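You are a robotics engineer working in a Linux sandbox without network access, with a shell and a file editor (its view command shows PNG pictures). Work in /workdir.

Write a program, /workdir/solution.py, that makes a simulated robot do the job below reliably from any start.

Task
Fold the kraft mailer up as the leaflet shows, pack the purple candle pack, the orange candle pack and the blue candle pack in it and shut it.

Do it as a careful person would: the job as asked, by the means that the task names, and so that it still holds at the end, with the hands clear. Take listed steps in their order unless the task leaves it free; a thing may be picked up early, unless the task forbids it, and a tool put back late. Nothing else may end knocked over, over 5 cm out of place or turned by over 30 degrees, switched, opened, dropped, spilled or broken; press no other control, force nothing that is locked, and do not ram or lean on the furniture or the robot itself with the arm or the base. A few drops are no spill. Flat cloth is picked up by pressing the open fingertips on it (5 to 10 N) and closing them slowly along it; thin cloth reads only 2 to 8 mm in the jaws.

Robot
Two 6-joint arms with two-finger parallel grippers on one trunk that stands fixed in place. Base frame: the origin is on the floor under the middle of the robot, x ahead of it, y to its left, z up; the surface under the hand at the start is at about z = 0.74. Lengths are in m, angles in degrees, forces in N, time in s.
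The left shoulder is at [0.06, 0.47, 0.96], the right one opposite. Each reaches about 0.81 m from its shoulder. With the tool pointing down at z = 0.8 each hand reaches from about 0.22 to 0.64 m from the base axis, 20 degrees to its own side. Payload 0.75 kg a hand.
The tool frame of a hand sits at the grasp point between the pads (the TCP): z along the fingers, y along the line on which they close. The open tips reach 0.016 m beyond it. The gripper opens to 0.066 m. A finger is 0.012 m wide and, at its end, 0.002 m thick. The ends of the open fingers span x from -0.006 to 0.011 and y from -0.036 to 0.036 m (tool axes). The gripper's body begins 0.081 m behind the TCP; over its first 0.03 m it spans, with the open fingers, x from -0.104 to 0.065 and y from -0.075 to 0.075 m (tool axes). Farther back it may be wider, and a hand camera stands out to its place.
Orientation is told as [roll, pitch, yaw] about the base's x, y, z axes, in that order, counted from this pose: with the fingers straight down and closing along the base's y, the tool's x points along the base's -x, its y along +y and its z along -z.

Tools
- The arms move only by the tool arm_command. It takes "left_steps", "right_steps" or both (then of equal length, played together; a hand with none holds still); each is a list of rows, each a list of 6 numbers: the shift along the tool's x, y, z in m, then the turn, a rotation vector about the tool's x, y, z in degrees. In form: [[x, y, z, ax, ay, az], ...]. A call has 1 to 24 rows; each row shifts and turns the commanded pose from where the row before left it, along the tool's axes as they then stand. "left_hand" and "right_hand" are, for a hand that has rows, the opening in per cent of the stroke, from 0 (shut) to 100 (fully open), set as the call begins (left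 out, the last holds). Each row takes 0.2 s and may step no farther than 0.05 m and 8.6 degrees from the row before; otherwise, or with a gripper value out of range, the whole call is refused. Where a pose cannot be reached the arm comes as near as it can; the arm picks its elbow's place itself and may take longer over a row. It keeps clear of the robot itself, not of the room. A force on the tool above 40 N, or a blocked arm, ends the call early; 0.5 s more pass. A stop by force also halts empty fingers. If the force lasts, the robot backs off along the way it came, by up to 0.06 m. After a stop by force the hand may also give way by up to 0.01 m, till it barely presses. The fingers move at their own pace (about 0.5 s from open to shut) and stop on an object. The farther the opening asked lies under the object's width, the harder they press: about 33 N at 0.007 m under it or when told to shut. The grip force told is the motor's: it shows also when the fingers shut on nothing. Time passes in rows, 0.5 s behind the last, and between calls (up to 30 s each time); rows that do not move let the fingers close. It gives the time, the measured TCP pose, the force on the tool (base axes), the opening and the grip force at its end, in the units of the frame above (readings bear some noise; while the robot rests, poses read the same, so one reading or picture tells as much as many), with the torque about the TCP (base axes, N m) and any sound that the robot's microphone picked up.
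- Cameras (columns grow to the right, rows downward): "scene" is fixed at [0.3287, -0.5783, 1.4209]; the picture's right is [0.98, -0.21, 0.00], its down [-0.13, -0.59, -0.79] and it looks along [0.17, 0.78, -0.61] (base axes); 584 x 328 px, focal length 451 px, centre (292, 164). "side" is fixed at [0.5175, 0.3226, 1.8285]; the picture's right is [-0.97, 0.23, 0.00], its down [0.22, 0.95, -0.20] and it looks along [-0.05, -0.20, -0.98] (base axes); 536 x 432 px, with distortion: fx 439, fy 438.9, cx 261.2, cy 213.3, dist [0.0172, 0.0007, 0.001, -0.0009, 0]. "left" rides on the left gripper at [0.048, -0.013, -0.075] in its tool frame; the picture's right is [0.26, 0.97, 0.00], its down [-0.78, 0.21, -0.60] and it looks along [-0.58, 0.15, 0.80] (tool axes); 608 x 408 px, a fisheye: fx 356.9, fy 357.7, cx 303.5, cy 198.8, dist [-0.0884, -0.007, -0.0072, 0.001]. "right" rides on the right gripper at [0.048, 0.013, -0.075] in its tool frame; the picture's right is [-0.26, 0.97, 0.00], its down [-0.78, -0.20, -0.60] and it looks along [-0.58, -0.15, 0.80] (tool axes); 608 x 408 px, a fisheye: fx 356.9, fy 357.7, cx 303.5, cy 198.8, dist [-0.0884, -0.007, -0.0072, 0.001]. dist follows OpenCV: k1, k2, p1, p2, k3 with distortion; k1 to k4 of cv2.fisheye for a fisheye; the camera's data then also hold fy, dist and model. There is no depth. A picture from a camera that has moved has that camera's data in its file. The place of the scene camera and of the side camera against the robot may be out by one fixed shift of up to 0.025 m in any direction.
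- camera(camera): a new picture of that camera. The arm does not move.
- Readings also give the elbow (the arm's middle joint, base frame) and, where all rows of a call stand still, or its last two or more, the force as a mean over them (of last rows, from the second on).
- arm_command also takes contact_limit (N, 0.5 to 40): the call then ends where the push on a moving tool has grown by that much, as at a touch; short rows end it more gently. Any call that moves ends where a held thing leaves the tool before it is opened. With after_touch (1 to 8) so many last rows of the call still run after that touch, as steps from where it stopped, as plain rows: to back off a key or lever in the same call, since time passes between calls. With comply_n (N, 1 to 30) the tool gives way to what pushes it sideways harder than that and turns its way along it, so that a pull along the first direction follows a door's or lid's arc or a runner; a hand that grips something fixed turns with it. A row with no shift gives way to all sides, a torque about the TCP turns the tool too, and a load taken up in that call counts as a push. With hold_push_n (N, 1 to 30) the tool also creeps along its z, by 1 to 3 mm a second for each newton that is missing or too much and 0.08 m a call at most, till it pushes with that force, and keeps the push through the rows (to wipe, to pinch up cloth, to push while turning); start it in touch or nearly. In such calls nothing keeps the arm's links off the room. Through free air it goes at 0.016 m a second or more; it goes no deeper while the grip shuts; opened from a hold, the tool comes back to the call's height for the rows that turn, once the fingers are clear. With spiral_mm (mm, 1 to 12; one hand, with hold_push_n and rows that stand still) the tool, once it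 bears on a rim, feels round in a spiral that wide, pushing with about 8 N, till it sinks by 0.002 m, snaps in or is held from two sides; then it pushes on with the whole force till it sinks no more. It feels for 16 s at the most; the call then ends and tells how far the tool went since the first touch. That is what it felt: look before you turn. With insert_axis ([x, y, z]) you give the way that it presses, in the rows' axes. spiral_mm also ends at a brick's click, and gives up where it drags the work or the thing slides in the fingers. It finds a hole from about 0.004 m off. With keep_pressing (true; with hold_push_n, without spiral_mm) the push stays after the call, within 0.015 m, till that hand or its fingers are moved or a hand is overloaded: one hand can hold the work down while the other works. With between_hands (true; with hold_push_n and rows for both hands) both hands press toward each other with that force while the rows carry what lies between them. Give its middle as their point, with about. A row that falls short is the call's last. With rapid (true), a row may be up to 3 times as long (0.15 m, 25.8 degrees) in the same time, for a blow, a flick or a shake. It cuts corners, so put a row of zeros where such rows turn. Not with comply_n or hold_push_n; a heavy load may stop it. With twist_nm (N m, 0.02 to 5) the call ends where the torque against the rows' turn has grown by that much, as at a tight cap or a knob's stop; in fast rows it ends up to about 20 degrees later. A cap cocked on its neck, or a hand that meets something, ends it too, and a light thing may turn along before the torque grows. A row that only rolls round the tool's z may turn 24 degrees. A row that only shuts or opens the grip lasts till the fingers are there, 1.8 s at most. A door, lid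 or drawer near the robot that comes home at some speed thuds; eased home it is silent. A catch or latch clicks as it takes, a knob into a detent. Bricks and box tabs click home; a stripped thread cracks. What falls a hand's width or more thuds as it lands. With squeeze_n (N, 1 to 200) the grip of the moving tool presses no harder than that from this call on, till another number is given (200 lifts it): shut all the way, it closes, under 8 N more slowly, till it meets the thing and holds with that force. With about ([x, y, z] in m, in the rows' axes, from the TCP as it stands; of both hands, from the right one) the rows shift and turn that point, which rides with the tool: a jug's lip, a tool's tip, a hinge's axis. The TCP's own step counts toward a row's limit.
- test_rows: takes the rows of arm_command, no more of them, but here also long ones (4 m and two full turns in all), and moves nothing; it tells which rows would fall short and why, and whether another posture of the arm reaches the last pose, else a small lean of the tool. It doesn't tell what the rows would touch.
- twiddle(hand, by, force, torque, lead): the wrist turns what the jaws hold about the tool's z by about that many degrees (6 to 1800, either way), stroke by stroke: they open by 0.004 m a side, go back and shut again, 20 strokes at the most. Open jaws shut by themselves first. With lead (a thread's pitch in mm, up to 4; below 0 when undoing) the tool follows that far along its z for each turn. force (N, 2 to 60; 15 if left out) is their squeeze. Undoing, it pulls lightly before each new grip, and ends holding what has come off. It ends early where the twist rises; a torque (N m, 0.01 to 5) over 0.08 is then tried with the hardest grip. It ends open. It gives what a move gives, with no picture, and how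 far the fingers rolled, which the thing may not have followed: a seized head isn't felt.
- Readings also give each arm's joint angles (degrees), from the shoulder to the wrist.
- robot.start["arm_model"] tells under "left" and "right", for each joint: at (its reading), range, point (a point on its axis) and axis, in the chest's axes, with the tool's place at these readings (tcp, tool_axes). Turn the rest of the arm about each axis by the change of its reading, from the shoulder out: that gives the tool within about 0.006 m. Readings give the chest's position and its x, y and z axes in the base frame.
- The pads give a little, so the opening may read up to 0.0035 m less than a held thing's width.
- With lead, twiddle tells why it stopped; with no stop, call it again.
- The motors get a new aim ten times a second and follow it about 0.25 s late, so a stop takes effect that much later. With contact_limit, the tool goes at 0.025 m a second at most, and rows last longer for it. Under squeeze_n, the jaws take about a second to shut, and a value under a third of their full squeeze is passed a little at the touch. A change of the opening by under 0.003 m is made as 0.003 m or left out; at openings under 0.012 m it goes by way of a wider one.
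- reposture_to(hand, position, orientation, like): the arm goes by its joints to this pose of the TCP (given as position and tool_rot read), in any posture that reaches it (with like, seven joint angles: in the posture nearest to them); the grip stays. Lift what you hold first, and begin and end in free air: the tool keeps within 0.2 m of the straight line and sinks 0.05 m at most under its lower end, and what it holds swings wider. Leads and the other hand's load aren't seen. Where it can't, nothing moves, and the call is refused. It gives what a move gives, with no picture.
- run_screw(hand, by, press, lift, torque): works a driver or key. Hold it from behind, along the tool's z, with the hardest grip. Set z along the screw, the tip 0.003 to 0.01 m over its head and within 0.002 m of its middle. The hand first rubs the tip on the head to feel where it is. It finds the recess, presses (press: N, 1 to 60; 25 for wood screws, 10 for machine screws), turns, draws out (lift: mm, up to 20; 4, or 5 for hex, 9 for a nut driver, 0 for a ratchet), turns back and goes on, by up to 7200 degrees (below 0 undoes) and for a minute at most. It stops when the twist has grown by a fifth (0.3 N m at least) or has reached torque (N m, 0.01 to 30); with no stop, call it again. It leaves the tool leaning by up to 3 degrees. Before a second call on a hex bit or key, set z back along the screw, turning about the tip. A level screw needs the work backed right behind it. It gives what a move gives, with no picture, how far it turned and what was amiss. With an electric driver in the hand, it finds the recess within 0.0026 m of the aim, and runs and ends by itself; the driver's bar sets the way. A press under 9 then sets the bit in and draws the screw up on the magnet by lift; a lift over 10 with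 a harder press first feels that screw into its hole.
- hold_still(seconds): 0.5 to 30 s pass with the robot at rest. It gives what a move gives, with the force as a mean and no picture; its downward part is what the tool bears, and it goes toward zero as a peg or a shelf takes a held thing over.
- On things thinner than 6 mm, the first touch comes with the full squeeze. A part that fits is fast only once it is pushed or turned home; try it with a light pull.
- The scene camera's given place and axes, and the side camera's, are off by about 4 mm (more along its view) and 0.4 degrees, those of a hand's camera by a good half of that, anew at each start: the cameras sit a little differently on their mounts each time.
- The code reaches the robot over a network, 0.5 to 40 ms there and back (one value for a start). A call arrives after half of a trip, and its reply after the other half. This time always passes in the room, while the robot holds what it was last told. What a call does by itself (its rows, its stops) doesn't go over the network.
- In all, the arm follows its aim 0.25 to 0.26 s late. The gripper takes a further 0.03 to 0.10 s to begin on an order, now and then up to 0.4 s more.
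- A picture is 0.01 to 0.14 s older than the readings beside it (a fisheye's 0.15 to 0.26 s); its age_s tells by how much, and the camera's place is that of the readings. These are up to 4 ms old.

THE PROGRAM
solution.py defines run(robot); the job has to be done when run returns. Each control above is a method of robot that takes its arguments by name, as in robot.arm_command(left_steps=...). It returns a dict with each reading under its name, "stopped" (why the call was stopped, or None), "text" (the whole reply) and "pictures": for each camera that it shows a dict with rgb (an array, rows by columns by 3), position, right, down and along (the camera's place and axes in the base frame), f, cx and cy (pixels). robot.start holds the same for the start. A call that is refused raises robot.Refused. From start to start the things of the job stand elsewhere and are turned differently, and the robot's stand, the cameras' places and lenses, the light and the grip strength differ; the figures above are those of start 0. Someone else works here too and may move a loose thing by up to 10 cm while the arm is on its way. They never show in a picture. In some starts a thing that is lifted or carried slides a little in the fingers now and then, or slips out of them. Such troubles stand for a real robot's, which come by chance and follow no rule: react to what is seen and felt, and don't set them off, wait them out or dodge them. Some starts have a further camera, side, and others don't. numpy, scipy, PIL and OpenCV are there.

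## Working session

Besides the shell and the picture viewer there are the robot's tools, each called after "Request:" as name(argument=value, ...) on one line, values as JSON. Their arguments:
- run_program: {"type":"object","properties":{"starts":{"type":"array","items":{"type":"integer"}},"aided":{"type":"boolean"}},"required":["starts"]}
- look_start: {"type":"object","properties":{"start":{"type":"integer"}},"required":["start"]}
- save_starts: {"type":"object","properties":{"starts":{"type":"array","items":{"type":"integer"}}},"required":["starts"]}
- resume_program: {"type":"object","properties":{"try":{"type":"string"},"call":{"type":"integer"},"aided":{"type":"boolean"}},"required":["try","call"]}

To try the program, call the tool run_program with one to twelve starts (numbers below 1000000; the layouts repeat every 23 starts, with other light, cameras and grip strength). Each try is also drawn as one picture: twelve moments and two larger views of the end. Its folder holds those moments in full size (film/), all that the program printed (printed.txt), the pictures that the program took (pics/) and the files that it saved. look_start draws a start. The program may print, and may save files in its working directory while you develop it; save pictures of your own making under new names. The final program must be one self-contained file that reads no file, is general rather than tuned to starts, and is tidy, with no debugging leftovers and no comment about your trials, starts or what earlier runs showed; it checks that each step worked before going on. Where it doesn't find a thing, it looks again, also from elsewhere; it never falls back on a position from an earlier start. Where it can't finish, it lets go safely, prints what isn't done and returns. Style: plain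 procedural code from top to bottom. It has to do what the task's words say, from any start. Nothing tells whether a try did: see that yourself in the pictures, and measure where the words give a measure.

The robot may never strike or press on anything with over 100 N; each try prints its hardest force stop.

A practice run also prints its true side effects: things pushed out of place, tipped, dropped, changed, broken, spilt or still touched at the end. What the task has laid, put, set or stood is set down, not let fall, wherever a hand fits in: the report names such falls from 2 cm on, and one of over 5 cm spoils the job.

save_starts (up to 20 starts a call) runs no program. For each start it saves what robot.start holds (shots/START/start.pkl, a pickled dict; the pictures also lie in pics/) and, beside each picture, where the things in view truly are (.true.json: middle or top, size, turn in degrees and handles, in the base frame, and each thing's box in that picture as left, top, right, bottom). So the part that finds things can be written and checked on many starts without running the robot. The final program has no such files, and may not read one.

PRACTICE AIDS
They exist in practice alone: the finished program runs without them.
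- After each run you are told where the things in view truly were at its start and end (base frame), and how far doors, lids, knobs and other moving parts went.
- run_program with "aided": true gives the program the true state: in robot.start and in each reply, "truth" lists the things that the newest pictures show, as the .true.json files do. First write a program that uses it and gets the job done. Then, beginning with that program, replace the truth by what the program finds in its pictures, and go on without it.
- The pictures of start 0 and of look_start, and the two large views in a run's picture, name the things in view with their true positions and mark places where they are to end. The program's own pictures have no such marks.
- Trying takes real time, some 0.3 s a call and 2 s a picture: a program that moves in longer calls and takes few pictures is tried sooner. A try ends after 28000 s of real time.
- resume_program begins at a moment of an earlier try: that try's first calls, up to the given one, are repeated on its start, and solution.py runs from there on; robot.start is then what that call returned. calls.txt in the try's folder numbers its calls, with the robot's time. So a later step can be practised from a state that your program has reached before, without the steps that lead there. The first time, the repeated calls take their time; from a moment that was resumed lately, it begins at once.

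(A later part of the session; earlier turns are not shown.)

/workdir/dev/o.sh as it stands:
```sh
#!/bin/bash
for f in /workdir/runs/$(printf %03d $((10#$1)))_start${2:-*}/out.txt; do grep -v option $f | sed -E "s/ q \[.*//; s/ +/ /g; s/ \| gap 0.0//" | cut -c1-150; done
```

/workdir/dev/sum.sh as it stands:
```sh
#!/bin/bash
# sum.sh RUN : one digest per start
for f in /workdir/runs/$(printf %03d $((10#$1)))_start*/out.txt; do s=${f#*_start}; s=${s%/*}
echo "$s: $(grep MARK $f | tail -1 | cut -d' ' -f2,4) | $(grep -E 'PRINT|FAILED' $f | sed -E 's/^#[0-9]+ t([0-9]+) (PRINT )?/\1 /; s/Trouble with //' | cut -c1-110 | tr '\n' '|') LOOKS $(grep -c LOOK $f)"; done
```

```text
truly, at the start (base frame, m): kraft mailer middle [0.431, 0.234, 0.741], turned -59.0 degrees; candle pack middle [0.282, -0.127, 0.787], turned -88.0 degrees; kraft mailer inside top [0.435, 0.236, 0.743], turned -59.0 degrees; candle pack middle [0.346, -0.125, 0.787], turned -88.0 degrees; candle pack middle [0.41, -0.122, 0.787], turned -88.0 degrees; order rack middle [0.346, -0.125, 0.756], turned -88.0 degrees; kraft mailer left outer wall middle [0.361, 0.35, 0.741], turned to -0.0 degrees (shut 90.0, open 0.0); kraft mailer left front ear middle [0.294, 0.295, 0.741], turned to -0.0 degrees (shut 90.0, open 0.0); kraft mailer front wall middle [0.358, 0.189, 0.741], turned to 0.0 degrees (shut 90.0, open 0.0); kraft mailer left wall top middle [0.342, 0.38, 0.741], turned to 0.0 degrees (shut 90.0, open 0.0); kraft mailer left back ear middle [0.44, 0.384, 0.741], turned to 0.0 degrees (shut 90.0, open 0.0); kraft mailer back wall middle [0.505, 0.279, 0.741], turned to -0.0 degrees (shut 90.0, open 0.0); kraft mailer left inner wall middle [0.324, 0.41, 0.741], turned to 0.0 degrees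 (shut 90.0, open 0.0); kraft mailer right front ear middle [0.423, 0.084, 0.741], turned to -0.0 degrees (shut 90.0, open 0.0); kraft mailer left lid wing middle [0.517, 0.422, 0.741], turned to 0.0 degrees (shut 90.0, open 0.0); kraft mailer right outer wall middle [0.502, 0.117, 0.741], turned to -0.0 degrees (shut 90.0, open 0.0)
truly, at the end (base frame, m): kraft mailer middle [0.39, 0.229, 0.741], turned -94.0 degrees; candle pack middle [0.282, -0.127, 0.787], turned -88.0 degrees; kraft mailer inside top [0.394, 0.228, 0.743], turned -94.0 degrees; candle pack middle [0.346, -0.125, 0.787], turned -88.0 degrees; candle pack middle [0.41, -0.122, 0.787], turned -88.0 degrees; kraft mailer right outer wall middle [0.382, 0.093, 0.741], turned to -0.0 degrees (shut 90.0, open 0.0); kraft mailer right wall top middle [0.38, 0.057, 0.742], turned to 1.5 degrees (shut 90.0, open 0.0); kraft mailer right inner wall middle [0.378, 0.022, 0.743], turned to 0.4 degrees (shut 90.0, open 0.0); kraft mailer right front ear middle [0.323, 0.109, 0.772], turned to -11.7 degrees (shut 90.0, open 0.0); kraft mailer right back ear middle [0.445, 0.103, 0.773], turned to -20.0 degrees (shut 90.0, open 0.0); kraft mailer front wall middle [0.335, 0.232, 0.774], turned to 87.7 degrees (shut 90.0, open 0.0); kraft mailer right lid wing middle [0.437, 0.109, 0.859], turned to 0.3 degrees (shut 90.0, open 0.0); kraft mailer back wall middle [0.444, 0.225, 0.774], turned to 89.6 degrees (shut 90.0, open 0.0); kraft mailer lid middle [0.444, 0.225, 0.859], turned to 0.9 degrees (shut 90.0, open 0.0); kraft mailer tuck flap middle [0.443, 0.225, 0.94], turned to 0.2 degrees (shut 90.0, open 0.0); kraft mailer left front ear middle [0.341, 0.355, 0.773], turned to -3.6 degrees (shut 90.0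, open 0.0)
truly, parts that move: kraft mailer left outer wall turns from 90 (shut) to 0 (open) degrees: -0 at the start, -0 to 0.6 on the way, 0.1 at the end; kraft mailer left front ear turns from 90 (shut) to 0 (open) degrees: -0 at the start, -27.8 to 61.7 on the way, -3.6 at the end; kraft mailer front wall turns from 90 (shut) to 0 (open) degrees: 0 at the start, 0 to 147.6 on the way, 87.7 at the end; kraft mailer left wall top turns from 90 (shut) to 0 (open) degrees: 0 at the start, 0 to 0 on the way, -0 at the end; kraft mailer left back ear turns from 90 (shut) to 0 (open) degrees: 0 at the start, -42.2 to 0.1 on the way, -20 at the end; kraft mailer back wall turns from 90 (shut) to 0 (open) degrees: -0 at the start, -0 to 151.8 on the way, 89.6 at the end; kraft mailer left inner wall turns from 90 (shut) to 0 (open) degrees: 0 at the start, 0 to 0 on the way, -0 at the end; kraft mailer right front ear turns from 90 (shut) to 0 (open) degrees: -0 at the start, -26.5 to 0.4 on the way, -11.7 at the end

start 20: the program ran to its end; ended at 637 s after 408 calls; force stops 0; side effects: mailer right side is still touched; picture: runs/089_start20/film.png
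truly, at the start (base frame, m): kraft mailer middle [0.415, 0.248, 0.741], turned -70.0 degrees; candle pack middle [0.309, -0.093, 0.787], turned -97.0 degrees; kraft mailer inside top [0.419, 0.249, 0.743], turned -70.0 degrees; candle pack middle [0.373, -0.101, 0.787], turned -97.0 degrees; candle pack middle [0.436, -0.108, 0.787], turned -97.0 degrees; kraft mailer front wall middle [0.334, 0.218, 0.741], turned to 0.0 degrees (shut 90.0, open 0.0); kraft mailer right front ear middle [0.377, 0.102, 0.741], turned to -0.0 degrees (shut 90.0, open 0.0); order rack middle [0.373, -0.101, 0.756], turned -97.0 degrees; kraft mailer right outer wall middle [0.461, 0.12, 0.741], turned to -0.0 degrees (shut 90.0, open 0.0); kraft mailer left front ear middle [0.293, 0.335, 0.741], turned to -0.0 degrees (shut 90.0, open 0.0); kraft mailer back wall middle [0.496, 0.277, 0.741], turned to -0.0 degrees (shut 90.0, open 0.0); kraft mailer right wall top middle [0.474, 0.086, 0.741], turned to 0.0 degrees (shut 90.0, open 0.0); kraft mailer left outer wall middle [0.368, 0.376, 0.741], turned to -0.0 degrees (shut 90.0, open 0.0); kraft mailer right back ear middle [0.537, 0.161, 0.741], turned to 0.0 degrees (shut 90.0, open 0.0); kraft mailer right inner wall middle [0.486, 0.053, 0.741], turned to 0.0 degrees (shut 90.0, open 0.0); kraft mailer left wall top middle [0.356, 0.409, 0.741], turned to 0.0 degrees (shut 90.0, open 0.0)
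truly, at the end (base frame, m): kraft mailer middle [0.391, 0.233, 0.741], turned -95.0 degrees; candle pack middle [0.309, -0.093, 0.787], turned -97.0 degrees; kraft mailer inside top [0.395, 0.233, 0.743], turned -95.0 degrees; candle pack middle [0.373, -0.101, 0.787], turned -97.0 degrees; candle pack middle [0.436, -0.108, 0.787], turned -97.0 degrees; kraft mailer right outer wall middle [0.38, 0.098, 0.741], turned to -0.0 degrees (shut 90.0, open 0.0); kraft mailer right wall top middle [0.377, 0.062, 0.742], turned to 1.5 degrees (shut 90.0, open 0.0); kraft mailer right inner wall middle [0.375, 0.027, 0.743], turned to 0.5 degrees (shut 90.0, open 0.0); kraft mailer right front ear middle [0.322, 0.115, 0.772], turned to -10.9 degrees (shut 90.0, open 0.0); kraft mailer right back ear middle [0.442, 0.105, 0.772], turned to -12.8 degrees (shut 90.0, open 0.0); kraft mailer front wall middle [0.336, 0.238, 0.774], turned to 87.5 degrees (shut 90.0, open 0.0); kraft mailer right lid wing middle [0.444, 0.113, 0.859], turned to -1.2 degrees (shut 90.0, open 0.0); kraft mailer back wall middle [0.447, 0.229, 0.774], turned to 86.5 degrees (shut 90.0, open 0.0); kraft mailer lid middle [0.453, 0.228, 0.859], turned to -0.6 degrees (shut 90.0, open 0.0); order rack middle [0.373, -0.101, 0.756], turned -97.0 degrees; kraft mailer tuck flap middle [0.458, 0.228, 0.94], turned to 0.2 degrees (shut 90.0, open 0.0)
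truly, parts that move: kraft mailer front wall turns from 90 (shut) to 0 (open) degrees: 0 at the start, 0 to 147.1 on the way, 87.5 at the end; kraft mailer right front ear turns from 90 (shut) to 0 (open) degrees: -0 at the start, -25.2 to 0.6 on the way, -10.9 at the end; kraft mailer right outer wall turns from 90 (shut) to 0 (open) degrees: -0 at the start, -1.7 to 1 on the way, -0 at the end; kraft mailer left front ear turns from 90 (shut) to 0 (open) degrees: -0 at the start, -26.9 to 63.1 on the way, -3.7 at the end; kraft mailer back wall turns from 90 (shut) to 0 (open) degrees: -0 at the start, -0 to 148.1 on the way, 86.5 at the end; kraft mailer right wall top turns from 90 (shut) to 0 (open) degrees: 0 at the start, -0.3 to 1.5 on the way, 1.5 at the end; kraft mailer left outer wall turns from 90 (shut) to 0 (open) degrees: -0 at the start, -0 to 0.3 on the way, 0 at the end; kraft mailer right back ear turns from 90 (shut) to 0 (open) degrees: 0 at the start, -27.8 to 0.6 on the way, -12.8 at the end

start 21: the program ran to its end; ended at 587 s after 397 calls; force stops 0; side effects: mailer right side is still touched; picture: runs/089_start21/film.png
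truly, at the start (base frame, m): kraft mailer middle [0.338, 0.256, 0.741], turned -67.0 degrees; candle pack middle [0.283, -0.106, 0.787], turned -94.0 degrees; kraft mailer inside top [0.341, 0.258, 0.743], turned -67.0 degrees; candle pack middle [0.347, -0.111, 0.787], turned -94.0 degrees; candle pack middle [0.411, -0.115, 0.787], turned -94.0 degrees; order rack middle [0.347, -0.111, 0.756], turned -94.0 degrees; kraft mailer right inner wall middle [0.42, 0.066, 0.741], turned to 0.0 degrees (shut 90.0, open 0.0); kraft mailer right wall top middle [0.406, 0.098, 0.741], turned to 0.0 degrees (shut 90.0, open 0.0); kraft mailer right front ear middle [0.309, 0.109, 0.741], turned to -0.0 degrees (shut 90.0, open 0.0); kraft mailer right outer wall middle [0.392, 0.131, 0.741], turned to -0.0 degrees (shut 90.0, open 0.0); kraft mailer back wall middle [0.417, 0.29, 0.741], turned to -0.0 degrees (shut 90.0, open 0.0); kraft mailer right back ear middle [0.465, 0.176, 0.741], turned to 0.0 degrees (shut 90.0, open 0.0); kraft mailer lid middle [0.495, 0.324, 0.741], turned to -0.0 degrees (shut 90.0, open 0.0); kraft mailer front wall middle [0.259, 0.222, 0.741], turned to 0.0 degrees (shut 90.0, open 0.0); kraft mailer left back ear middle [0.367, 0.404, 0.741], turned to 0.0 degrees (shut 90.0, open 0.0); kraft mailer left outer wall middle [0.284, 0.381, 0.741], turned to -0.0 degrees (shut 90.0, open 0.0)
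truly, at the end (base frame, m): kraft mailer middle [0.389, 0.238, 0.741], turned -93.0 degrees; candle pack middle [0.283, -0.106, 0.787], turned -94.0 degrees; kraft mailer inside top [0.393, 0.237, 0.743], turned -93.0 degrees; candle pack middle [0.347, -0.111, 0.787], turned -94.0 degrees; candle pack middle [0.411, -0.115, 0.787], turned -94.0 degrees; kraft mailer right outer wall middle [0.381, 0.102, 0.741], turned to -0.0 degrees (shut 90.0, open 0.0); kraft mailer right wall top middle [0.379, 0.066, 0.742], turned to 1.5 degrees (shut 90.0, open 0.0); kraft mailer right inner wall middle [0.377, 0.031, 0.743], turned to 0.2 degrees (shut 90.0, open 0.0); kraft mailer right front ear middle [0.322, 0.118, 0.772], turned to -11.9 degrees (shut 90.0, open 0.0); kraft mailer right back ear middle [0.444, 0.112, 0.772], turned to -19.4 degrees (shut 90.0, open 0.0); kraft mailer front wall middle [0.334, 0.241, 0.774], turned to 87.8 degrees (shut 90.0, open 0.0); kraft mailer right lid wing middle [0.437, 0.118, 0.859], turned to 0.5 degrees (shut 90.0, open 0.0); kraft mailer back wall middle [0.444, 0.234, 0.774], turned to 89.2 degrees (shut 90.0, open 0.0); kraft mailer lid middle [0.444, 0.234, 0.859], turned to 0.9 degrees (shut 90.0, open 0.0); kraft mailer tuck flap middle [0.444, 0.234, 0.94], turned to 0.2 degrees (shut 90.0, open 0.0); kraft mailer left front ear middle [0.34, 0.365, 0.773], turned to -3.6 degrees (shut 90.0, open 0.0)
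truly, parts that move: kraft mailer right inner wall turns from 90 (shut) to 0 (open) degrees: 0 at the start, 0 to 0.2 on the way, 0.2 at the end; kraft mailer right wall top turns from 90 (shut) to 0 (open) degrees: 0 at the start, -0.1 to 1.6 on the way, 1.5 at the end; kraft mailer right front ear turns from 90 (shut) to 0 (open) degrees: -0 at the start, -26.8 to 0.4 on the way, -11.9 at the end; kraft mailer right outer wall turns from 90 (shut) to 0 (open) degrees: -0 at the start, -2.4 to 0.4 on the way, -0 at the end; kraft mailer back wall turns from 90 (shut) to 0 (open) degrees: -0 at the start, -0 to 151.4 on the way, 89.2 at the end; kraft mailer right back ear turns from 90 (shut) to 0 (open) degrees: 0 at the start, -40.8 to 0.5 on the way, -19.4 at the end; kraft mailer lid turns from 90 (shut) to 0 (open) degrees: -0 at the start, -0 to 2.4 on the way, 0.9 at the end; kraft mailer front wall turns from 90 (shut) to 0 (open) degrees: 0 at the start, 0 to 147.7 on the way, 87.8 at the end

start 22: the program ran to its end; ended at 676 s after 416 calls; force stops 0; side effects: mailer right side is still touched; picture: runs/089_start22/film.png
truly, at the start (base frame, m): kraft mailer middle [0.385, 0.007, 0.741], turned -55.0 degrees; candle pack middle [0.293, -0.28, 0.787], turned -102.0 degrees; kraft mailer inside top [0.389, 0.009, 0.743], turned -55.0 degrees; candle pack middle [0.355, -0.292, 0.787], turned -102.0 degrees; candle pack middle [0.418, -0.305, 0.787], turned -102.0 degrees; order rack middle [0.355, -0.292, 0.756], turned -102.0 degrees; kraft mailer front wall middle [0.314, -0.043, 0.741], turned to 0.0 degrees (shut 90.0, open 0.0); kraft mailer left outer wall middle [0.308, 0.118, 0.741], turned to -0.0 degrees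 (shut 90.0, open 0.0); kraft mailer back wall middle [0.456, 0.056, 0.741], turned to -0.0 degrees (shut 90.0, open 0.0); kraft mailer left front ear middle [0.245, 0.06, 0.741], turned to -0.0 degrees (shut 90.0, open 0.0); kraft mailer left back ear middle [0.384, 0.157, 0.741], turned to 0.0 degrees (shut 90.0, open 0.0); kraft mailer left wall top middle [0.287, 0.148, 0.741], turned to 0.0 degrees (shut 90.0, open 0.0); kraft mailer left inner wall middle [0.267, 0.177, 0.741], turned to 0.0 degrees (shut 90.0, open 0.0); kraft mailer right outer wall middle [0.463, -0.105, 0.741], turned to -0.0 degrees (shut 90.0, open 0.0); kraft mailer right front ear middle [0.386, -0.144, 0.741], turned to -0.0 degrees (shut 90.0, open 0.0); kraft mailer lid middle [0.526, 0.104, 0.741], turned to -0.0 degrees (shut 90.0, open 0.0)
truly, at the end (base frame, m): kraft mailer middle [0.394, 0.234, 0.741], turned -94.0 degrees; candle pack middle [0.293, -0.28, 0.787], turned -102.0 degrees; kraft mailer inside top [0.398, 0.233, 0.743], turned -94.0 degrees; candle pack middle [0.355, -0.292, 0.787], turned -102.0 degrees; candle pack middle [0.418, -0.305, 0.787], turned -102.0 degrees; kraft mailer right outer wall middle [0.385, 0.098, 0.741], turned to -0.0 degrees (shut 90.0, open 0.0); kraft mailer right wall top middle [0.382, 0.062, 0.742], turned to 1.3 degrees (shut 90.0, open 0.0); kraft mailer right front ear middle [0.326, 0.115, 0.772], turned to -10.7 degrees (shut 90.0, open 0.0); kraft mailer right inner wall middle [0.38, 0.027, 0.742], turned to 0.0 degrees (shut 90.0, open 0.0); kraft mailer right back ear middle [0.449, 0.108, 0.773], turned to -24.0 degrees (shut 90.0, open 0.0); kraft mailer right lid wing middle [0.436, 0.114, 0.859], turned to 0.7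 degrees (shut 90.0, open 0.0); kraft mailer front wall middle [0.339, 0.238, 0.774], turned to 87.4 degrees (shut 90.0, open 0.0); kraft mailer back wall middle [0.448, 0.23, 0.774], turned to 91.2 degrees (shut 90.0, open 0.0); kraft mailer lid middle [0.445, 0.23, 0.859], turned to 1.2 degrees (shut 90.0, open 0.0); kraft mailer tuck flap middle [0.441, 0.23, 0.94], turned to 0.3 degrees (shut 90.0, open 0.0); kraft mailer left front ear middle [0.346, 0.361, 0.773], turned to -3.6 degrees (shut 90.0, open 0.0)
truly, parts that move: kraft mailer front wall turns from 90 (shut) to 0 (open) degrees: 0 at the start, 0 to 146.9 on the way, 87.4 at the end; kraft mailer left outer wall turns from 90 (shut) to 0 (open) degrees: -0 at the start, -0 to 0.1 on the way, 0 at the end; kraft mailer back wall turns from 90 (shut) to 0 (open) degrees: -0 at the start, -0 to 154 on the way, 91.2 at the end; kraft mailer left front ear turns from 90 (shut) to 0 (open) degrees: -0 at the start, -26.2 to 62 on the way, -3.6 at the end; kraft mailer left back ear turns from 90 (shut) to 0 (open) degrees: 0 at the start, -50.2 to 0.1 on the way, -24 at the end; kraft mailer left wall top turns from 90 (shut) to 0 (open) degrees: 0 at the start, 0 to 0.1 on the way, 0 at the end; kraft mailer left inner wall turns from 90 (shut) to 0 (open) degrees: 0 at the start, 0 to 0 on the way, 0 at the end; kraft mailer right outer wall turns from 90 (shut) to 0 (open) degrees: -0 at the start, -0.3 to 1 on the way, -0 at the end
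```

```bash
cd /workdir; dev/sum.sh 89 | cut -c1-300; dev/o.sh 89 7 | tail -30 | cut -c1-250
```

```text
0: t683 back | 786 FAILED TypeError("can't multiply sequence by non-int of type 'numpy.bool'") look:1075 < achieve:1932 < fol| LOOKS 6
11: t582 back | 674 FAILED TypeError("can't multiply sequence by non-int of type 'numpy.bool'") look:1075 < achieve:1932 < fol| LOOKS 5
15: t468 back | 563 FAILED TypeError("can't multiply sequence by non-int of type 'numpy.bool'") look:1075 < achieve:1932 < fol| LOOKS 5
16: t551 back | 644 FAILED TypeError("can't multiply sequence by non-int of type 'numpy.bool'") look:1075 < achieve:1932 < fol| LOOKS 5
17: t533 back | 627 FAILED TypeError("can't multiply sequence by non-int of type 'numpy.bool'") look:1075 < achieve:1932 < fol| LOOKS 5
19: t591 back | 685 FAILED TypeError("can't multiply sequence by non-int of type 'numpy.bool'") look:1075 < achieve:1932 < fol| LOOKS 5
2: t504 back | 597 FAILED TypeError("can't multiply sequence by non-int of type 'numpy.bool'") look:1075 < achieve:1932 < fol| LOOKS 5
20: t543 back | 637 FAILED TypeError("can't multiply sequence by non-int of type 'numpy.bool'") look:1075 < achieve:1932 < fol| LOOKS 5
21: t492 back | 588 FAILED TypeError("can't multiply sequence by non-int of type 'numpy.bool'") look:1075 < achieve:1932 < fol| LOOKS 5
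22: t585 back | 676 FAILED TypeError("can't multiply sequence by non-int of type 'numpy.bool'") look:1075 < achieve:1932 < fol| LOOKS 5
3: t565 back | 658 FAILED TypeError("can't multiply sequence by non-int of type 'numpy.bool'") look:1075 < achieve:1932 < fol| LOOKS 5
7: t447 back | 536 FAILED TypeError("can't multiply sequence by non-int of type 'numpy.bool'") look:1075 < achieve:1932 < fol| LOOKS 5
#198 t302 [9] look (414 237 -107) d(1 2 0) E(1 -1 0) 516 0.99 
#200 t306 pin r 140 -1 6 | err 0 -1 0 | F 4 0 25
#204 t318 [10] ~swung (409 240 -106) 
#217 t336 [11] LOOK (346 233 -102) d(2 0 -0) E(1 -1 -0) 701 0.98 fr=50/51 Lfrea=26/27 2s
#217 t336 MARK front
#223 t344 [12] look (345 233 -102) d(-0 -1 0) E(0 -1 -0) 609 0.97 
#226 t349 pin r 125 103 6 | err 0 1 0 | F 9 -3 29
#233 t362 [13] look (344 233 -102) d(-0 -1 -0) E(-0 -0 -0) 175 0.99 
#241 t371 in l -134 184 4 | err -3 0 2 | F -11 -1 2 | gap 28.9
#242 t375 arc l -120 182 35 | err -14 -2 -7 | F -10 -4 7 | gap 29.2
#243 t376 arc l -107 182 43 | err -16 -2 -4 | F -10 -7 12 | gap 29.9
#255 t394 [14] LOOK (344 231 -102) d(2 -0 -0) E(1 -0 -0) 739 0.99 Lwi=30 2s
#261 t404 [15] look (343 233 -102) d(-1 -1 -0) E(1 1 -0) 547 0.97 
#262 t406 entered l -128 172 24 | err -1 0 2 | F -4 15 -6 | gap 27.5
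#270 t414 [16] look (393 237 -95) d(3 -5 -1) E(0 -1 0) 413 0.99 
#273 t419 pin r 167 1 6 | err -1 1 1 | F 4 -2 28
#277 t436 [17] ~swung (386 241 -93) ba=135 li=9
#285 t447 [18] LOOK (390 239 -93) d(-2 -4 2) E(1 0 -0) 415 0.92 ba=72/73 li=1/1 Lwi=-5/-3 2s
#285 t447 MARK back
#291 t461 [19] look (390 239 -93) d(0 0 -0) E(1 -0 -0) 235 0.92 
#295 t469 creased l -84 9 35 | err -2 -1 -0 | F 2 6 18
#297 t478 [20] ~held (385 241 -93) ba=152 Lbaea=-42 Rbaea=-42
#304 t488 [21] LOOK (388 239 -93) d(0 -2 1) E(1 -0 -1) 353 0.93 ba=90/90 li=2/1 Lbaea=-18 Rbaea=-18/-20 2s
#311 t496 [22] look (386 236 -93) d(4 -2 -0) E(1 -2 0) 424 0.94 
#313 t500 pin r 140 1 6 | err -0 1 0 | F 8 -3 30
#318 t515 [23] look (386 237 -93) d(-2 0 0) E(1 -0 0) 375 0.96 
#322 t523 creased l 33 -13 28 | err -2 -3 -5 | F -2 -4 14
#324 t532 [24] ~held (386 239 -94) fr=147 Lfrea=-25 Rfrea=-24
#326 t536 FAILED TypeError("can't multiply sequence by non-int of type 'numpy.bool'") look:1075 < achieve:1932 < fold_walls:1999 < do_job:2163 < guard
#326 t536 real 716
```

```bash
cd /workdir; wc -l src/*; cat src/b_motion.py
```

```text
  275 src/a_geom.py
  334 src/b_motion.py
  284 src/c_see.py
  244 src/c_tune.py
  547 src/d_fold.py
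  120 src/e_lid.py
  101 src/f_pack.py
  269 src/g_main.py
 2174 total


# ---------------------------------------------------------------- moving the arms
# The joints are soft, rub, and are read with an offset.  Each command therefore leads the wanted
# angles by what friction, weight and the wanted push take up.

STIFFNESS = np.array([110, 230, 230, 50, 100, 13.0])  # N m per radian
HALF_TURN = turn(Z, 180)
FULL_SQUEEZE = 200

job = SimpleNamespace()
arms = {hand: SimpleNamespace() for hand in HANDS}


def begin(robot):
    job.robot, job.reading = robot, robot.start
    job.box, job.rack, job.folds, job.pinned, job.clicks = None, None, dict.fromkeys(PANELS, 0.0), False, 0
    job.obstacles = np.array(list(product(range(240, 700, 25), range(-500, 500, 25), (TABLE + 90,))))
    job.mounts = {name: np.zeros(6) for name in robot.start["pictures"]}
    for hand, arm in arms.items():
        arm.offset, arm.push, arm.load = np.zeros(6), np.zeros(3), None
        restart(hand)


def other(hand):
    return HANDS[hand == "left"]


def restart(hand):
    """Takes the place where the hand is for the place where it was told to be."""
    arm = arms[hand]
    arm.told, arm.goal, arm.lead = pose_read(hand), joints(hand), np.zeros(6)


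def pose_read(hand):
    axes = Rotation.from_euler("xyz", job.reading[hand + "_tool_rot"], degrees=True).as_matrix() @ DOWN
    return frame(1000 * np.array(job.reading[hand + "_position"]), axes) @ frame(TIP)


def joints(hand):
    """The true joint angles."""
    read = np.array(job.reading[hand + "_joint angles"])[[0, 1, 3, 4, 5, 6]] * JOINT_SIGN[hand]
    if abs(read[4]) > 10:
        read = nearest_posture(hand, pose_read(hand), read)
    return read + arms[hand].offset


def pose_of(hand):
    return forward(hand, joints(hand))


def goal_of(hand):
    return forward(hand, arms[hand].goal)


def gap_of(hand):
    return 1000 * job.reading[hand + "_finger_gap"]


def friction_band(hand, q):
    """The leads at which each joint begins to move backward and forward."""
    pose, points, axes = arm_links(hand, q)
    masses = [(0.8, 0.3 * points[1] + 0.7 * points[2], 2), (0.7, (points[2] + points[3]) / 2, 4),
              (0.3, points[3] + 40 * pose[:3, 2], 5), (0.6, points[3] + 110 * pose[:3, 2] - 15 * pose[:3, 0], 6)]
    load = np.zeros(6)
    for mass, place, borne_by in masses:
        load[:borne_by] += -9.81e-3 * mass * (np.cross(place - points, Z) * axes).sum(1)[:borne_by]
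    middle = np.array([0, -0.53, 0.40, -0.05, 0.06, 0]) + np.array([0, -0.119, -0.225, -0.66, -0.51, 0.86]) * load
    width = np.array([0.23, -0.06, 0.25, 0.05, 0.03, 0.34]) + np.array([0, 0.097, 0.036, 0.35, 0.21, -1]) * abs(load)
    return middle - np.maximum(width, 0), middle + np.maximum(width, 0)


def command_for(hand, q):
    """The pose to ask for so that the joints come to q."""
    arm = arms[hand]
    arm.lead = np.clip(arm.lead + 4 * (q - arm.goal), *friction_band(hand, q))
    arm.goal = q
    pose, points, axes = arm_links(hand, q)
    torque = np.cross(axes, pose[:3, 3] - points) @ arm.push / 1000
    return forward(hand, q - arm.offset + arm.lead + np.degrees(torque / STIFFNESS))


def rows_between(a, b, count):
    a, b = a @ frame(-TIP), b @ frame(-TIP)
    turning = list(rotation_between(a, b) / count)
    return [[float(value) for value in list(blend(a, b, i / count)[:3, :3].T @ (b[:3, 3] - a[:3, 3]) / count / 1000) + turning]
            for i in range(count)]


def ran_through(hand, reply):
    """Takes in the reply to a move.  Something that leaves the fingers halts both hands, and the other one is then set back to work."""
    job.reading = reply
    job.clicks += reply["text"].count("click")
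    if reply["stopped"] and "left the tool" not in reply["stopped"]:
        for each in HANDS:
            arms[each].push = np.zeros(3)
            restart(each)
        raise Trouble("the arm was stopped: " + reply["stopped"])
    if reply["stopped"]:
        arm = arms[other(hand)]
        push, arm.push = arm.push, np.zeros(3)
        reposture(other(hand), arm.goal)
        drive(other(hand), [arm.goal] * 5 * int(push.any()), pushes=np.linspace(0, push, 6)[1:])
    return not reply["stopped"]


def call(hand, rows, gap=None, squeeze=FULL_SQUEEZE):
    """Plays rows.  Tells whether they ran to their end."""
    fingers = {} if gap is None else {hand + "_hand": float(np.clip(100 * gap / OPEN, 0, 100)), "squeeze_n": squeeze}
    return ran_through(hand, job.robot.arm_command(**{hand + "_steps": rows}, **fingers))


def reposture(hand, q, splits=2):
    """Goes to a posture by the joints.  After it the pose that the robot was told is known exactly."""
    arm = arms[hand]
    start, lead = arm.goal, arm.lead
    asked = command_for(hand, q)
    tool = asked @ frame(-TIP)
    try:
        while not ran_through(hand, job.robot.reposture_to(
                hand=hand, position=(tool[:3, 3] / 1000).tolist(), like=np.insert((q - arm.offset) * JOINT_SIGN[hand], 2, 0).tolist(),
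                orientation=Rotation.from_matrix(tool[:3, :3] @ DOWN).as_euler("xyz", degrees=True).tolist())):
            pass
        arm.told = asked
    except job.robot.Refused as refusal:
        arm.goal, arm.lead = start, lead
        if not splits:
            raise Trouble(f"the {hand} arm cannot change its posture: {refusal}") from None
        for part in (0.4 * start + 0.6 * q, q):
            reposture(hand, part, splits - 1)


def drive(hand, path, gap=None, squeeze=FULL_SQUEEZE, pushes=None):
    """Plays a list of postures, with an opening and a push (N) for each posture."""
    arm = arms[hand]
    pushes = [arm.push] * len(path) if pushes is None else pushes
    rows = []
    for q, arm.push in zip(path, pushes):
        asked = command_for(hand, q)
        rows += rows_between(arm.told, asked, int(steps_between(arm.told, asked, 46, 8.4)) + 1)
        arm.told = asked
    for first in range(0, len(rows), 24):
        if not call(hand, rows[first:first + 24], gap, squeeze):
            reached = int(np.argmin(np.abs(np.array(path) - joints(hand)).max(1)))
            reposture(hand, path[reached])
            if reached + 1 < len(path):
                drive(hand, path[reached + 1:], gap, squeeze, pushes[reached + 1:])
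            return


def grip(hand, gap, squeeze=FULL_SQUEEZE):
    """Sets the opening and tells the one that the fingers have reached."""
    while not call(hand, [[0] * 6] * 4, gap, squeeze):
        reposture(hand, arms[hand].goal)
    return gap_of(hand)


def wait(seconds):
    job.reading = job.robot.hold_still(seconds=seconds)


def trace(hand, q, poses, pace=25.0):
    """Joint angles that lead from q along straight lines through the poses; None where the arm can't."""
    path = []
    for target in poses:
        start, share = forward(hand, q), 0.0
        stride = 1 / max(1, np.ceil(steps_between(start, target, pace, min(8, pace / 3.5))))
        while share < 1 - 1e-6:
            for part in (1, 0.5, 0.25, 0.1):
                ahead = min(1, share + part * stride)
                found = nearest_posture(hand, blend(start, target, ahead), q)
                if found is None:
                    return None
                if np.abs(found - q).max() < 14:
                    break
            q, share = found, ahead
            path.append(q)
    return path


def move(hand, poses, pace=25.0, gap=None, squeeze=FULL_SQUEEZE, pushes=None):
    """Straight moves through poses, by pace mm in each fifth of a second, pushing with a force (N) at each."""
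    path, forces = [arms[hand].goal], [arms[hand].push]
    for i, pose in enumerate(poses):
        part = trace(hand, path[-1], [pose], pace)
        if part is None or min(joint_room(q) for q in part) < -3:
            raise Trouble(f"the {hand} arm cannot follow a move")
        path += part
        forces += list(np.linspace(forces[-1], np.zeros(3) if pushes is None else pushes[i], len(part) + 1)[1:])
    drive(hand, path[1:], gap, squeeze, forces[1:])
    if steps_between(pose_of(hand), goal_of(hand), 45, 20) > 1:
        raise Trouble(f"the {hand} arm has not followed a move")


def press(hand, force):
    """Presses down with a force (N) from where the hand is."""
    arm = arms[hand]
    wanted = 0.8 * force
    for _ in range(3):
        pushes = np.linspace(arm.push, (*arm.push[:2], -wanted), 2 + int(abs(wanted + arm.push[2]) / 4))[1:]
        drive(hand, [arm.goal] * len(pushes), pushes=pushes)
        missing = force - job.reading[hand + "_contact_force"][2]
        if abs(missing) < 0.12 * force or not force:
            return
        wanted = np.clip(wanted + 0.8 * missing, 0.3 * force, 2 * force)


def settle(hand, within=0.8):
    """Takes out what friction has left between the hand and its goal."""
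    arm = arms[hand]
    for _ in range(3):
        miss = arm.goal - joints(hand)
        if np.linalg.norm(goal_of(hand)[:3, 3] - pose_of(hand)[:3, 3]) < within:
            return
        low, high = friction_band(hand, arm.goal)
        edge = 0.1 * (high - low)
        moved = np.where(miss > 0, np.maximum(arm.lead + miss, high - edge), np.minimum(arm.lead + miss, low + edge))
        arm.lead = np.where(np.abs(miss) < 0.05, arm.lead, moved)
        asked = forward(hand, arm.goal - arm.offset + arm.lead)
        rows, arm.told = rows_between(arm.told, asked, 2), asked
        if not call(hand, rows):
            reposture(hand, arm.goal)


# ---------------------------------------------------------------- finding a way

def room_around(hand, q, gap, points):
    """The least distance of the hand and forearm from the table, the robot's stand, the other arm and the points."""
    pose = forward(hand, q)
    own = arm_points(hand, q, gap)
    if arms[hand].load is not None:
        own = np.vstack([own, apply(pose, arms[hand].load)])
    partner = other(hand)
    theirs = arm_points(partner, arms[partner].goal, gap_of(partner))
    near = np.vstack([points.data, theirs])
    near = near[np.linalg.norm(near - apply(pose, (0, 0, -100)), axis=1) < 190]
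    return min(own[:, 2].min() - TABLE, np.maximum(own[:, 0] - 195, own[:, 2] - 835).min(),
               points.query(own)[0].min(), cKDTree(theirs).query(own)[0].min() - 15,
               hand_clearance(pose, gap, near) if len(near) else 100)


def surroundings():
    points = [job.obstacles]
    if job.box is not None:
        points.append(apply(job.box, mailer_points(job.folds)))
    return cKDTree(np.vstack(points))


def joint_line(hand, a, b, stride=36):
    count = int(np.ceil(max(1, np.abs(b - a).max() / 8, steps_between(forward(hand, a), forward(hand, b), stride, stride / 4.5))))
    return list(np.linspace(a, b, count + 1)[1:])


def way_points(hand, q):
    """Postures from which to leave or reach q: itself, then ever farther up and back."""
    pose = forward(hand, q)
    home = unit((SHOULDER[hand] - pose[:3, 3]) * (1, 1, 0))
    found = [nearest_posture(hand, frame(distance * direction) @ pose, q)
             for distance in (50, 100, 160, 230) for direction in (Z, -pose[:3, 2], unit(Z + home))]
    found += [q - (0, lift, 0, 0, 0, 0) for lift in (10, 20, 35)]
    return [q] + [higher for higher in found if higher is not None and joint_room(higher) > 0 and np.abs(higher - q).max() < 100]


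def find_way(hand, target, gap):
    """Postures by which the arm gets to the target without touching anything."""
    start, points, dice = arms[hand].goal, surroundings(), np.random.default_rng(0)
    ends = [(forward(hand, q), room_around(hand, q, gap, points)) for q in (start, target)]

    def roomy(q, margin):
        close_to_ends = [room - 2 + max(0, steps_between(pose, forward(hand, q), 5, 2) - 10) for pose, room in ends]
        return room_around(hand, q, gap, points) > min(margin, *close_to_ends)

    def free(a, b, margin):
        line = joint_line(hand, a, b, 10 + margin)
        return all(roomy(line[i], margin) for i in np.argsort(np.abs(np.linspace(-1, 1, len(line)))))

    for margin in (25, 12, 5):
        outs = [q for q in way_points(hand, start) if q is start or free(start, q, margin)]
        ins = [q for q in way_points(hand, target) if q is target or free(q, target, margin)]
        pairs = sorted(product(outs, ins), key=lambda pair: np.abs(np.diff([start, *pair, target], axis=0))[:, :3].sum())
        detours = [(a, (a + b) / 2 + dice.normal((0, -15, 0, 0, 0, 0), (20, 15, 20, 40, 25, 40)), b) for a, b in pairs * (1 + 150 // len(pairs))]
        for way in pairs + detours:
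            if joint_room(way[1]) > 0 and all(free(a, b, margin) for a, b in zip(way, way[1:])):
                return [q for q in way if q is not start and q is not target] + [target]
    raise Trouble(f"the {hand} arm finds no free way")


def travel(hand, target, gap):
    """Takes the hand through free air to a posture.  The short way past a straight wrist is gone by the joints."""
    arm = arms[hand]
    arm.push = np.zeros(3)
    way = [arm.goal] + find_way(hand, target, max(gap, gap_of(hand)))
    gap = gap if arm.load is None else None
    path = [arm.goal]
    for a, b in zip(way, way[1:]):
        line = joint_line(hand, a, b)
        if a[4] * b[4] < 0:
            drive(hand, path + [q for q in line if q[4] * np.sign(a[4]) > 12], gap)
            path, line = [], [q for q in line[:-1] if q[4] * np.sign(b[4]) > 12] + [b]
            reposture(hand, line[0])
        path += line
    drive(hand, path, gap)
    reposture(hand, target)


def best_posture(hand, poses, flips=(False, True)):
    """For a row of poses: the room that the joints have, the first posture, and the hand's half turn if any."""
    best = (-np.inf, -np.inf, None, None)
    theirs = cKDTree(arm_points(other(hand), arms[other(hand)].goal, gap_of(other(hand))))
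    for flip in flips:
        roll = HALF_TURN if flip else np.eye(4)
        for q in postures(hand, poses[0] @ roll):
            path = trace(hand, q, [pose @ roll for pose in poses], 40)
            if path is None:
                continue
            room = min(joint_room(p) for p in path)
            for p in path[::2]:
                points = arm_points(hand, p, 0)
                room = min(room, np.maximum(points[:, 0] - 195, points[:, 2] - 835).min(), theirs.query(points)[0].min() - 20,
                           hand_clearance(forward(hand, p), 0, theirs.data) - 5,
                           hand_corners(forward(hand, p), 0, 60)[:, 2].min() - TABLE)
            score = min(room, 12) - np.abs(q - arms[hand].goal).max() / 40
            if room > 0 and score > best[0]:
                best = (score, room, q, roll)
    return best[1:]


def reach(hand, poses, gap, flips=(False, True)):
    """Brings the hand to the first pose, such that it can go on through the others.  Returns its half turn."""
    room, q, roll = best_posture(hand, poses, flips)
    if q is None:
        raise Trouble(f"the {hand} arm cannot reach")
    travel(hand, q, gap)
    return roll
```

```bash
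cd /workdir; cat src/c_tune.py
```

```text
# ---------------------------------------------------------------- calibrating
# The flat blank is the pattern by which the joints' offsets and the cameras' true places are found.

FINGER_CORNERS = np.array([[6.3, 34.1, 0], [6.3, -34.1, 0]])
FLAT = dict.fromkeys(PANELS, 0.0)


def fixed_cameras():
    return [name for name in job.mounts if name not in HANDS]


def looking(eye, target, roll):
    """The hand's pose that has its camera at eye, and the target in the clear part of the picture."""
    return aim(eye, np.subtract(target, eye), Y) @ turn(Z, roll) @ turn(Y, 24) @ shift(-46, 0, 93)


def view_postures(hand, eyes, target, rolls=range(0, 360, 45)):
    """The postures in which the hand sees a target from one of some places."""
    points = surroundings()
    return [q for eye, roll in product(eyes, rolls) for q in postures(hand, looking(eye, target, roll))
            if joint_room(q) > 12 and room_around(hand, q, OPEN, points) > 25]


def match_blank(view, pose, span):
    """Finds the blank in one picture, whose camera may be far from where it is thought to be.  Returns its pose, or None."""
    blank = SimpleNamespace(model=MAILER, pose=pose, folds=FLAT)
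    search(blank, [view], span, range(0, 360, 6) if span > 100 else range(-12, 13, 3), 14, pose[:3, 3] + 5000 * Z)
    fit(blank, [view], {"pose": (15, 15, 5)}, (16, 10, 6, 4, 3), np.repeat([10, 3 if view.name in HANDS else 0.4], 3))
    count, share = agreement(blank, [view])
    view.slip[:] = 0
    return blank.pose if count > 90 and share > 0.7 else None


def find_blank():
    """Looks for the blank with every camera, and from other places if none sees it."""
    for eye in (None, (330, 330, 1080), (330, 60, 1080), (480, 200, 1080)):
        if eye is not None:
            for q in view_postures("left", [eye], (430, 180, TABLE))[:1]:
                travel("left", q, OPEN)
        for name in ("left", *fixed_cameras()):
            pose = match_blank(take_views([name])[0], on_table(400, 90, 0), 250)
            if pose is not None:
                return pose
    raise Trouble("the blank is not to be seen")


def seat_camera(views):
    """Shifts a hand's camera on its mount till the open fingertips are where its pictures show them."""
    view = views[0]
    light = cv2.resize(np.exp(np.percentile([each.light for each in views], 75, axis=0)), None, fx=3, fy=3)
    found = []
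    for corner in FINGER_CORNERS:
        pixel, beyond = project(view.picture, apply(invert(view.given), [corner, corner + (1, -0.009 * corner[1], 0.3)]))
        origin = (3 * pixel).astype(int) - 75
        patch = light[origin[1]:origin[1] + 150, origin[0]:origin[0] + 150]
        dark = np.argwhere(patch < np.percentile(patch, (3, 70)).mean())[:, ::-1]
        found.append((origin + dark[np.argmax(dark @ (beyond - pixel))] - 1) / 3)

    def misses(motion):
        return np.r_[(project(view.picture, apply(invert(view.given), FINGER_CORNERS) - motion) - found).ravel(), motion / 4]

    job.mounts[view.name][:3] = least_squares(misses, np.zeros(3)).x


def tour(hand, count):
    """Pictures of the blank from postures that differ as much as can be."""
    side = 1 if hand == "left" else -1
    middle = apply(job.box, (0, 50, 0))
    eyes = [(x, middle[1] + side * y, z) for x, y, z in product((290, 400, 510), (-70, 70, 200), (980, 1050))]
    choices = np.array(view_postures(hand, eyes, middle))
    novelty, views = 1000 - np.abs(choices - arms[hand].goal).max(1), []
    for stop in range(2 * count):
        q = choices[novelty.argmax()]
        novelty = np.minimum(novelty, np.linalg.norm((choices - q) * (4, 3, 3, 0.6, 1, 0.4), axis=1))
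        try:
            travel(hand, q, OPEN)
        except Trouble:
            continue
        cameras = [hand] + fixed_cameras() * (stop % 4 == 0)
        views += [view for view in take_views(cameras) if match_blank(view, job.box, 56) is not None]
        if sum(view.name == hand for view in views) == count:
            break
    park(hand)
    return views


def solve_calibration(views):
    """Finds the joints' offsets, the cameras' places and the blank's pose that agree with all the pictures."""
    blank = SimpleNamespace(model=MAILER, pose=job.box, folds=FLAT)
    spread = {"pose": np.array([30, 30, 8.0]), **{("mount", name): np.repeat([15, 0.5], 3) for name in fixed_cameras()}}
    for hand in HANDS:
        seat_camera([view for view in views if view.name == hand])
        spread["arm", hand], spread["mount", hand] = np.array([1.5, 1, 1, 3, 2.5, 2.5]), np.array([0.6, 0.6, 1, 0.25, 0.25, 0.25])
    spread.update({("slip", index): STEADY for index in range(len(views))})
    moved = {}
    for tolerance in (40, 15, 5, 2, 1, 1):
        improve(blank, views, spread, moved, tolerance)
    job.box = blank.pose
    return max(np.abs(view.slip / STEADY).max() for view in views)


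def calibrate():
    """Calibrates from a tour of each hand, and starts again if the blank was moved meanwhile."""
    for hand in HANDS:
        reposture(hand, arms[hand].goal)
    for _ in range(3):
        job.box = find_blank()
        park("right")
        views = tour("left", 8) + tour("right", 8)
        views += [view for view in take_views(fixed_cameras()) if match_blank(view, job.box, 56) is not None]
        if min(sum(view.name == hand for view in views) for hand in HANDS) >= 5 and solve_calibration(views) < 3:
            job.mounts = {name: mount for name, mount in job.mounts.items() if any(view.name == name for view in views)}
            for hand in HANDS:
                restart(hand)
                reposture(hand, arms[hand].goal)
            return
        for values in (*job.mounts.values(), *(arm.offset for arm in arms.values())):
            values[:] = 0
    raise Trouble("the arms and cameras cannot be calibrated")


# ---------------------------------------------------------------- keeping track of things

# places for the cameras of hands that only watch, from the middle of the mailer
VANTAGES = {"left": ((-20, 200, 290), (-70, 90, 320), (50, 130, 320)), "right": ((-40, -270, 280), (-70, -200, 320), (30, -330, 260))}
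RACK_POINTS = np.array([(x, y, 9.5) for x, y in product(range(-60, 61, 10), range(-100, 101, 10))]
                       + list(product(range(-44, 45, 11), range(-72, 73, 16), (35, 60, 87))))
SLOTS = (-64, 0, 64)


def watch(hand, eyes, target):
    """Takes a hand to the first of some places from which it can see a target."""
    for eye in eyes:
        for q in sorted(view_postures(hand, [eye], target), key=lambda q: np.abs(q - arms[hand].goal).max() + 60 * (q[4] * arms[hand].goal[4] < 0)):
            if np.abs(q - arms[hand].goal).max() < 3:
                return
            try:
                return travel(hand, q, OPEN)
            except Trouble:
                continue
    raise Trouble(f"the {hand} hand finds no place to look from")


def park(hand, choice=0):
    """Takes a hand out of the way, to where it sees the mailer."""
    watch(hand, job.box[:3, 3] + np.roll(VANTAGES[hand], -choice, 0), job.box[:3, 3] + 40 * Z)


def locate_mailer(views, doubts, span=120):
    """Updates the mailer's pose and the folds in doubt, each within its range of angles.  Tells whether the pictures fit."""
    loose = {name: 2.5 for name, angle in job.folds.items() if angle}
    stayed, moved = (SimpleNamespace(model=MAILER, pose=job.box, folds=dict(job.folds)) for _ in range(2))
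    search(moved, views, span, range(-30, 31, 5), 10)
    scores = []
    for shape in (stayed, moved):
        fit(shape, views, {"pose": (10, 10, 4)}, (12, 8, 5))
        scores.append(agreement(shape, views)[0])
    mailer = moved if scores[1] > 1.1 * scores[0] + 10 else stayed
    for fold, (low, high) in doubts.items():
        scan(mailer, views, fold, low, high)
    fit(mailer, views, {"pose": (5, 5, 2), **loose, **dict.fromkeys(doubts, 6)}, (6, 4, 3))
    count, share = agreement(mailer, views)
    if count < 50 or share < 0.65:
        return False
    job.box = mailer.pose
    job.folds.update({fold: mailer.folds[fold] for fold in doubts})
    return True


def cameras_on_mailer():
    return fixed_cameras() + ["left"] + ["right"] * (not job.pinned and arms["right"].load is None)


def look(doubts={}):
    """Finds the mailer's pose and the folds in doubt, from more than one place if need be.
    The raised lid is always in doubt, and so is every fold once the first looks have failed."""
    def around(names, by):
        return {name: (job.folds[name] - by, job.folds[name] + by) for name in names if name not in doubts}

    views, doubts = [], {**doubts, **around(["lid"] * (job.folds["back"] > 0), 10)}
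    for choice in range(4):
        if choice == 2:
            unpin()
            views, doubts = [], {**doubts, **around([name for name in PANELS if name != "base" and name.split()[-1] not in ("top", "inner")], 25)}
        park("left", choice)
        if not job.pinned:
            park("right", choice)
        views += take_views(cameras_on_mailer())
        if locate_mailer(views, doubts, 120 + 40 * choice):
            return
    raise Trouble("the mailer does not look as it should")


def blot_mailer(view):
    """Takes the mailer out of a picture."""
    for name in PANELS:
        pose = invert(camera_pose(view)) @ job.box @ panel_frame(name, job.folds)
        hull = cv2.convexHull(project(view.picture, apply(pose, SAMPLES[name])).astype(np.int32))
        cv2.fillConvexPoly(view.brown, hull, np.nan)
        cv2.polylines(view.brown, [hull], True, np.nan, 5)


def locate_rack(views, pose, span):
    rack = SimpleNamespace(model=RACK, pose=pose, folds={})
    for view in views:
        blot_mailer(view)
    search(rack, views, span, range(-90, 90, 5), 7, pose[:3, 3] + 5000 * Z)
    fit(rack, views, {"pose": (15, 15, 5)}, (10, 6, 4, 3))
    return rack


def find_rack():
    """Looks for the rack from afar, and then from straight above, where no pack hides its edges."""
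    for x, y in ((380, -190), (330, -330), (470, -80)):
        watch("right", [(x - 40, y - 30, 1080), (x - 70, y - 60, 1050)], (x, y, TABLE))
        rack = locate_rack(take_views(fixed_cameras() + ["right"]), on_table(x, y, 0), 230)
        middle = rack.pose[:3, 3]
        watch("right", [middle + (0, 0, 300), middle + (-25, -25, 290), middle + (-60, -60, 290)], middle)
        views = take_views(["right"])
        rack = locate_rack(views, rack.pose, 110)
        count, share = agreement(rack, views)
        if count > 70 and share > 0.8:
            job.rack, job.obstacles = rack.pose, apply(rack.pose, RACK_POINTS)
            return views[0]
    raise Trouble("the rack is not to be seen")


def rack_still_there():
    """Looks at the rack once more when the right hand has arrived over it."""
    views = take_views(fixed_cameras() + ["right"])
    rack = SimpleNamespace(model=RACK, pose=job.rack, folds={})
    for view in views:
        blot_mailer(view)
    fit(rack, views, {"pose": (5, 5, 2)}, (6, 4, 3))
    return agreement(rack, views)[1] > 0.6 and steps_between(rack.pose, job.rack, 6, 4) < 1


def station(usual, clear):
    """The place at which to work: the usual one (x, y, yaw), or one toward the other if the rack is in the way."""
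    rack, points = cKDTree(job.obstacles[:, :2]), mailer_points(job.folds)
    places = [on_table(*place) for place in np.linspace(usual, clear, 4)]
    return max(places, key=lambda place: min(12, rack.query(apply(place, points[points[:, 2] < 90])[:, :2])[0].min()))
```

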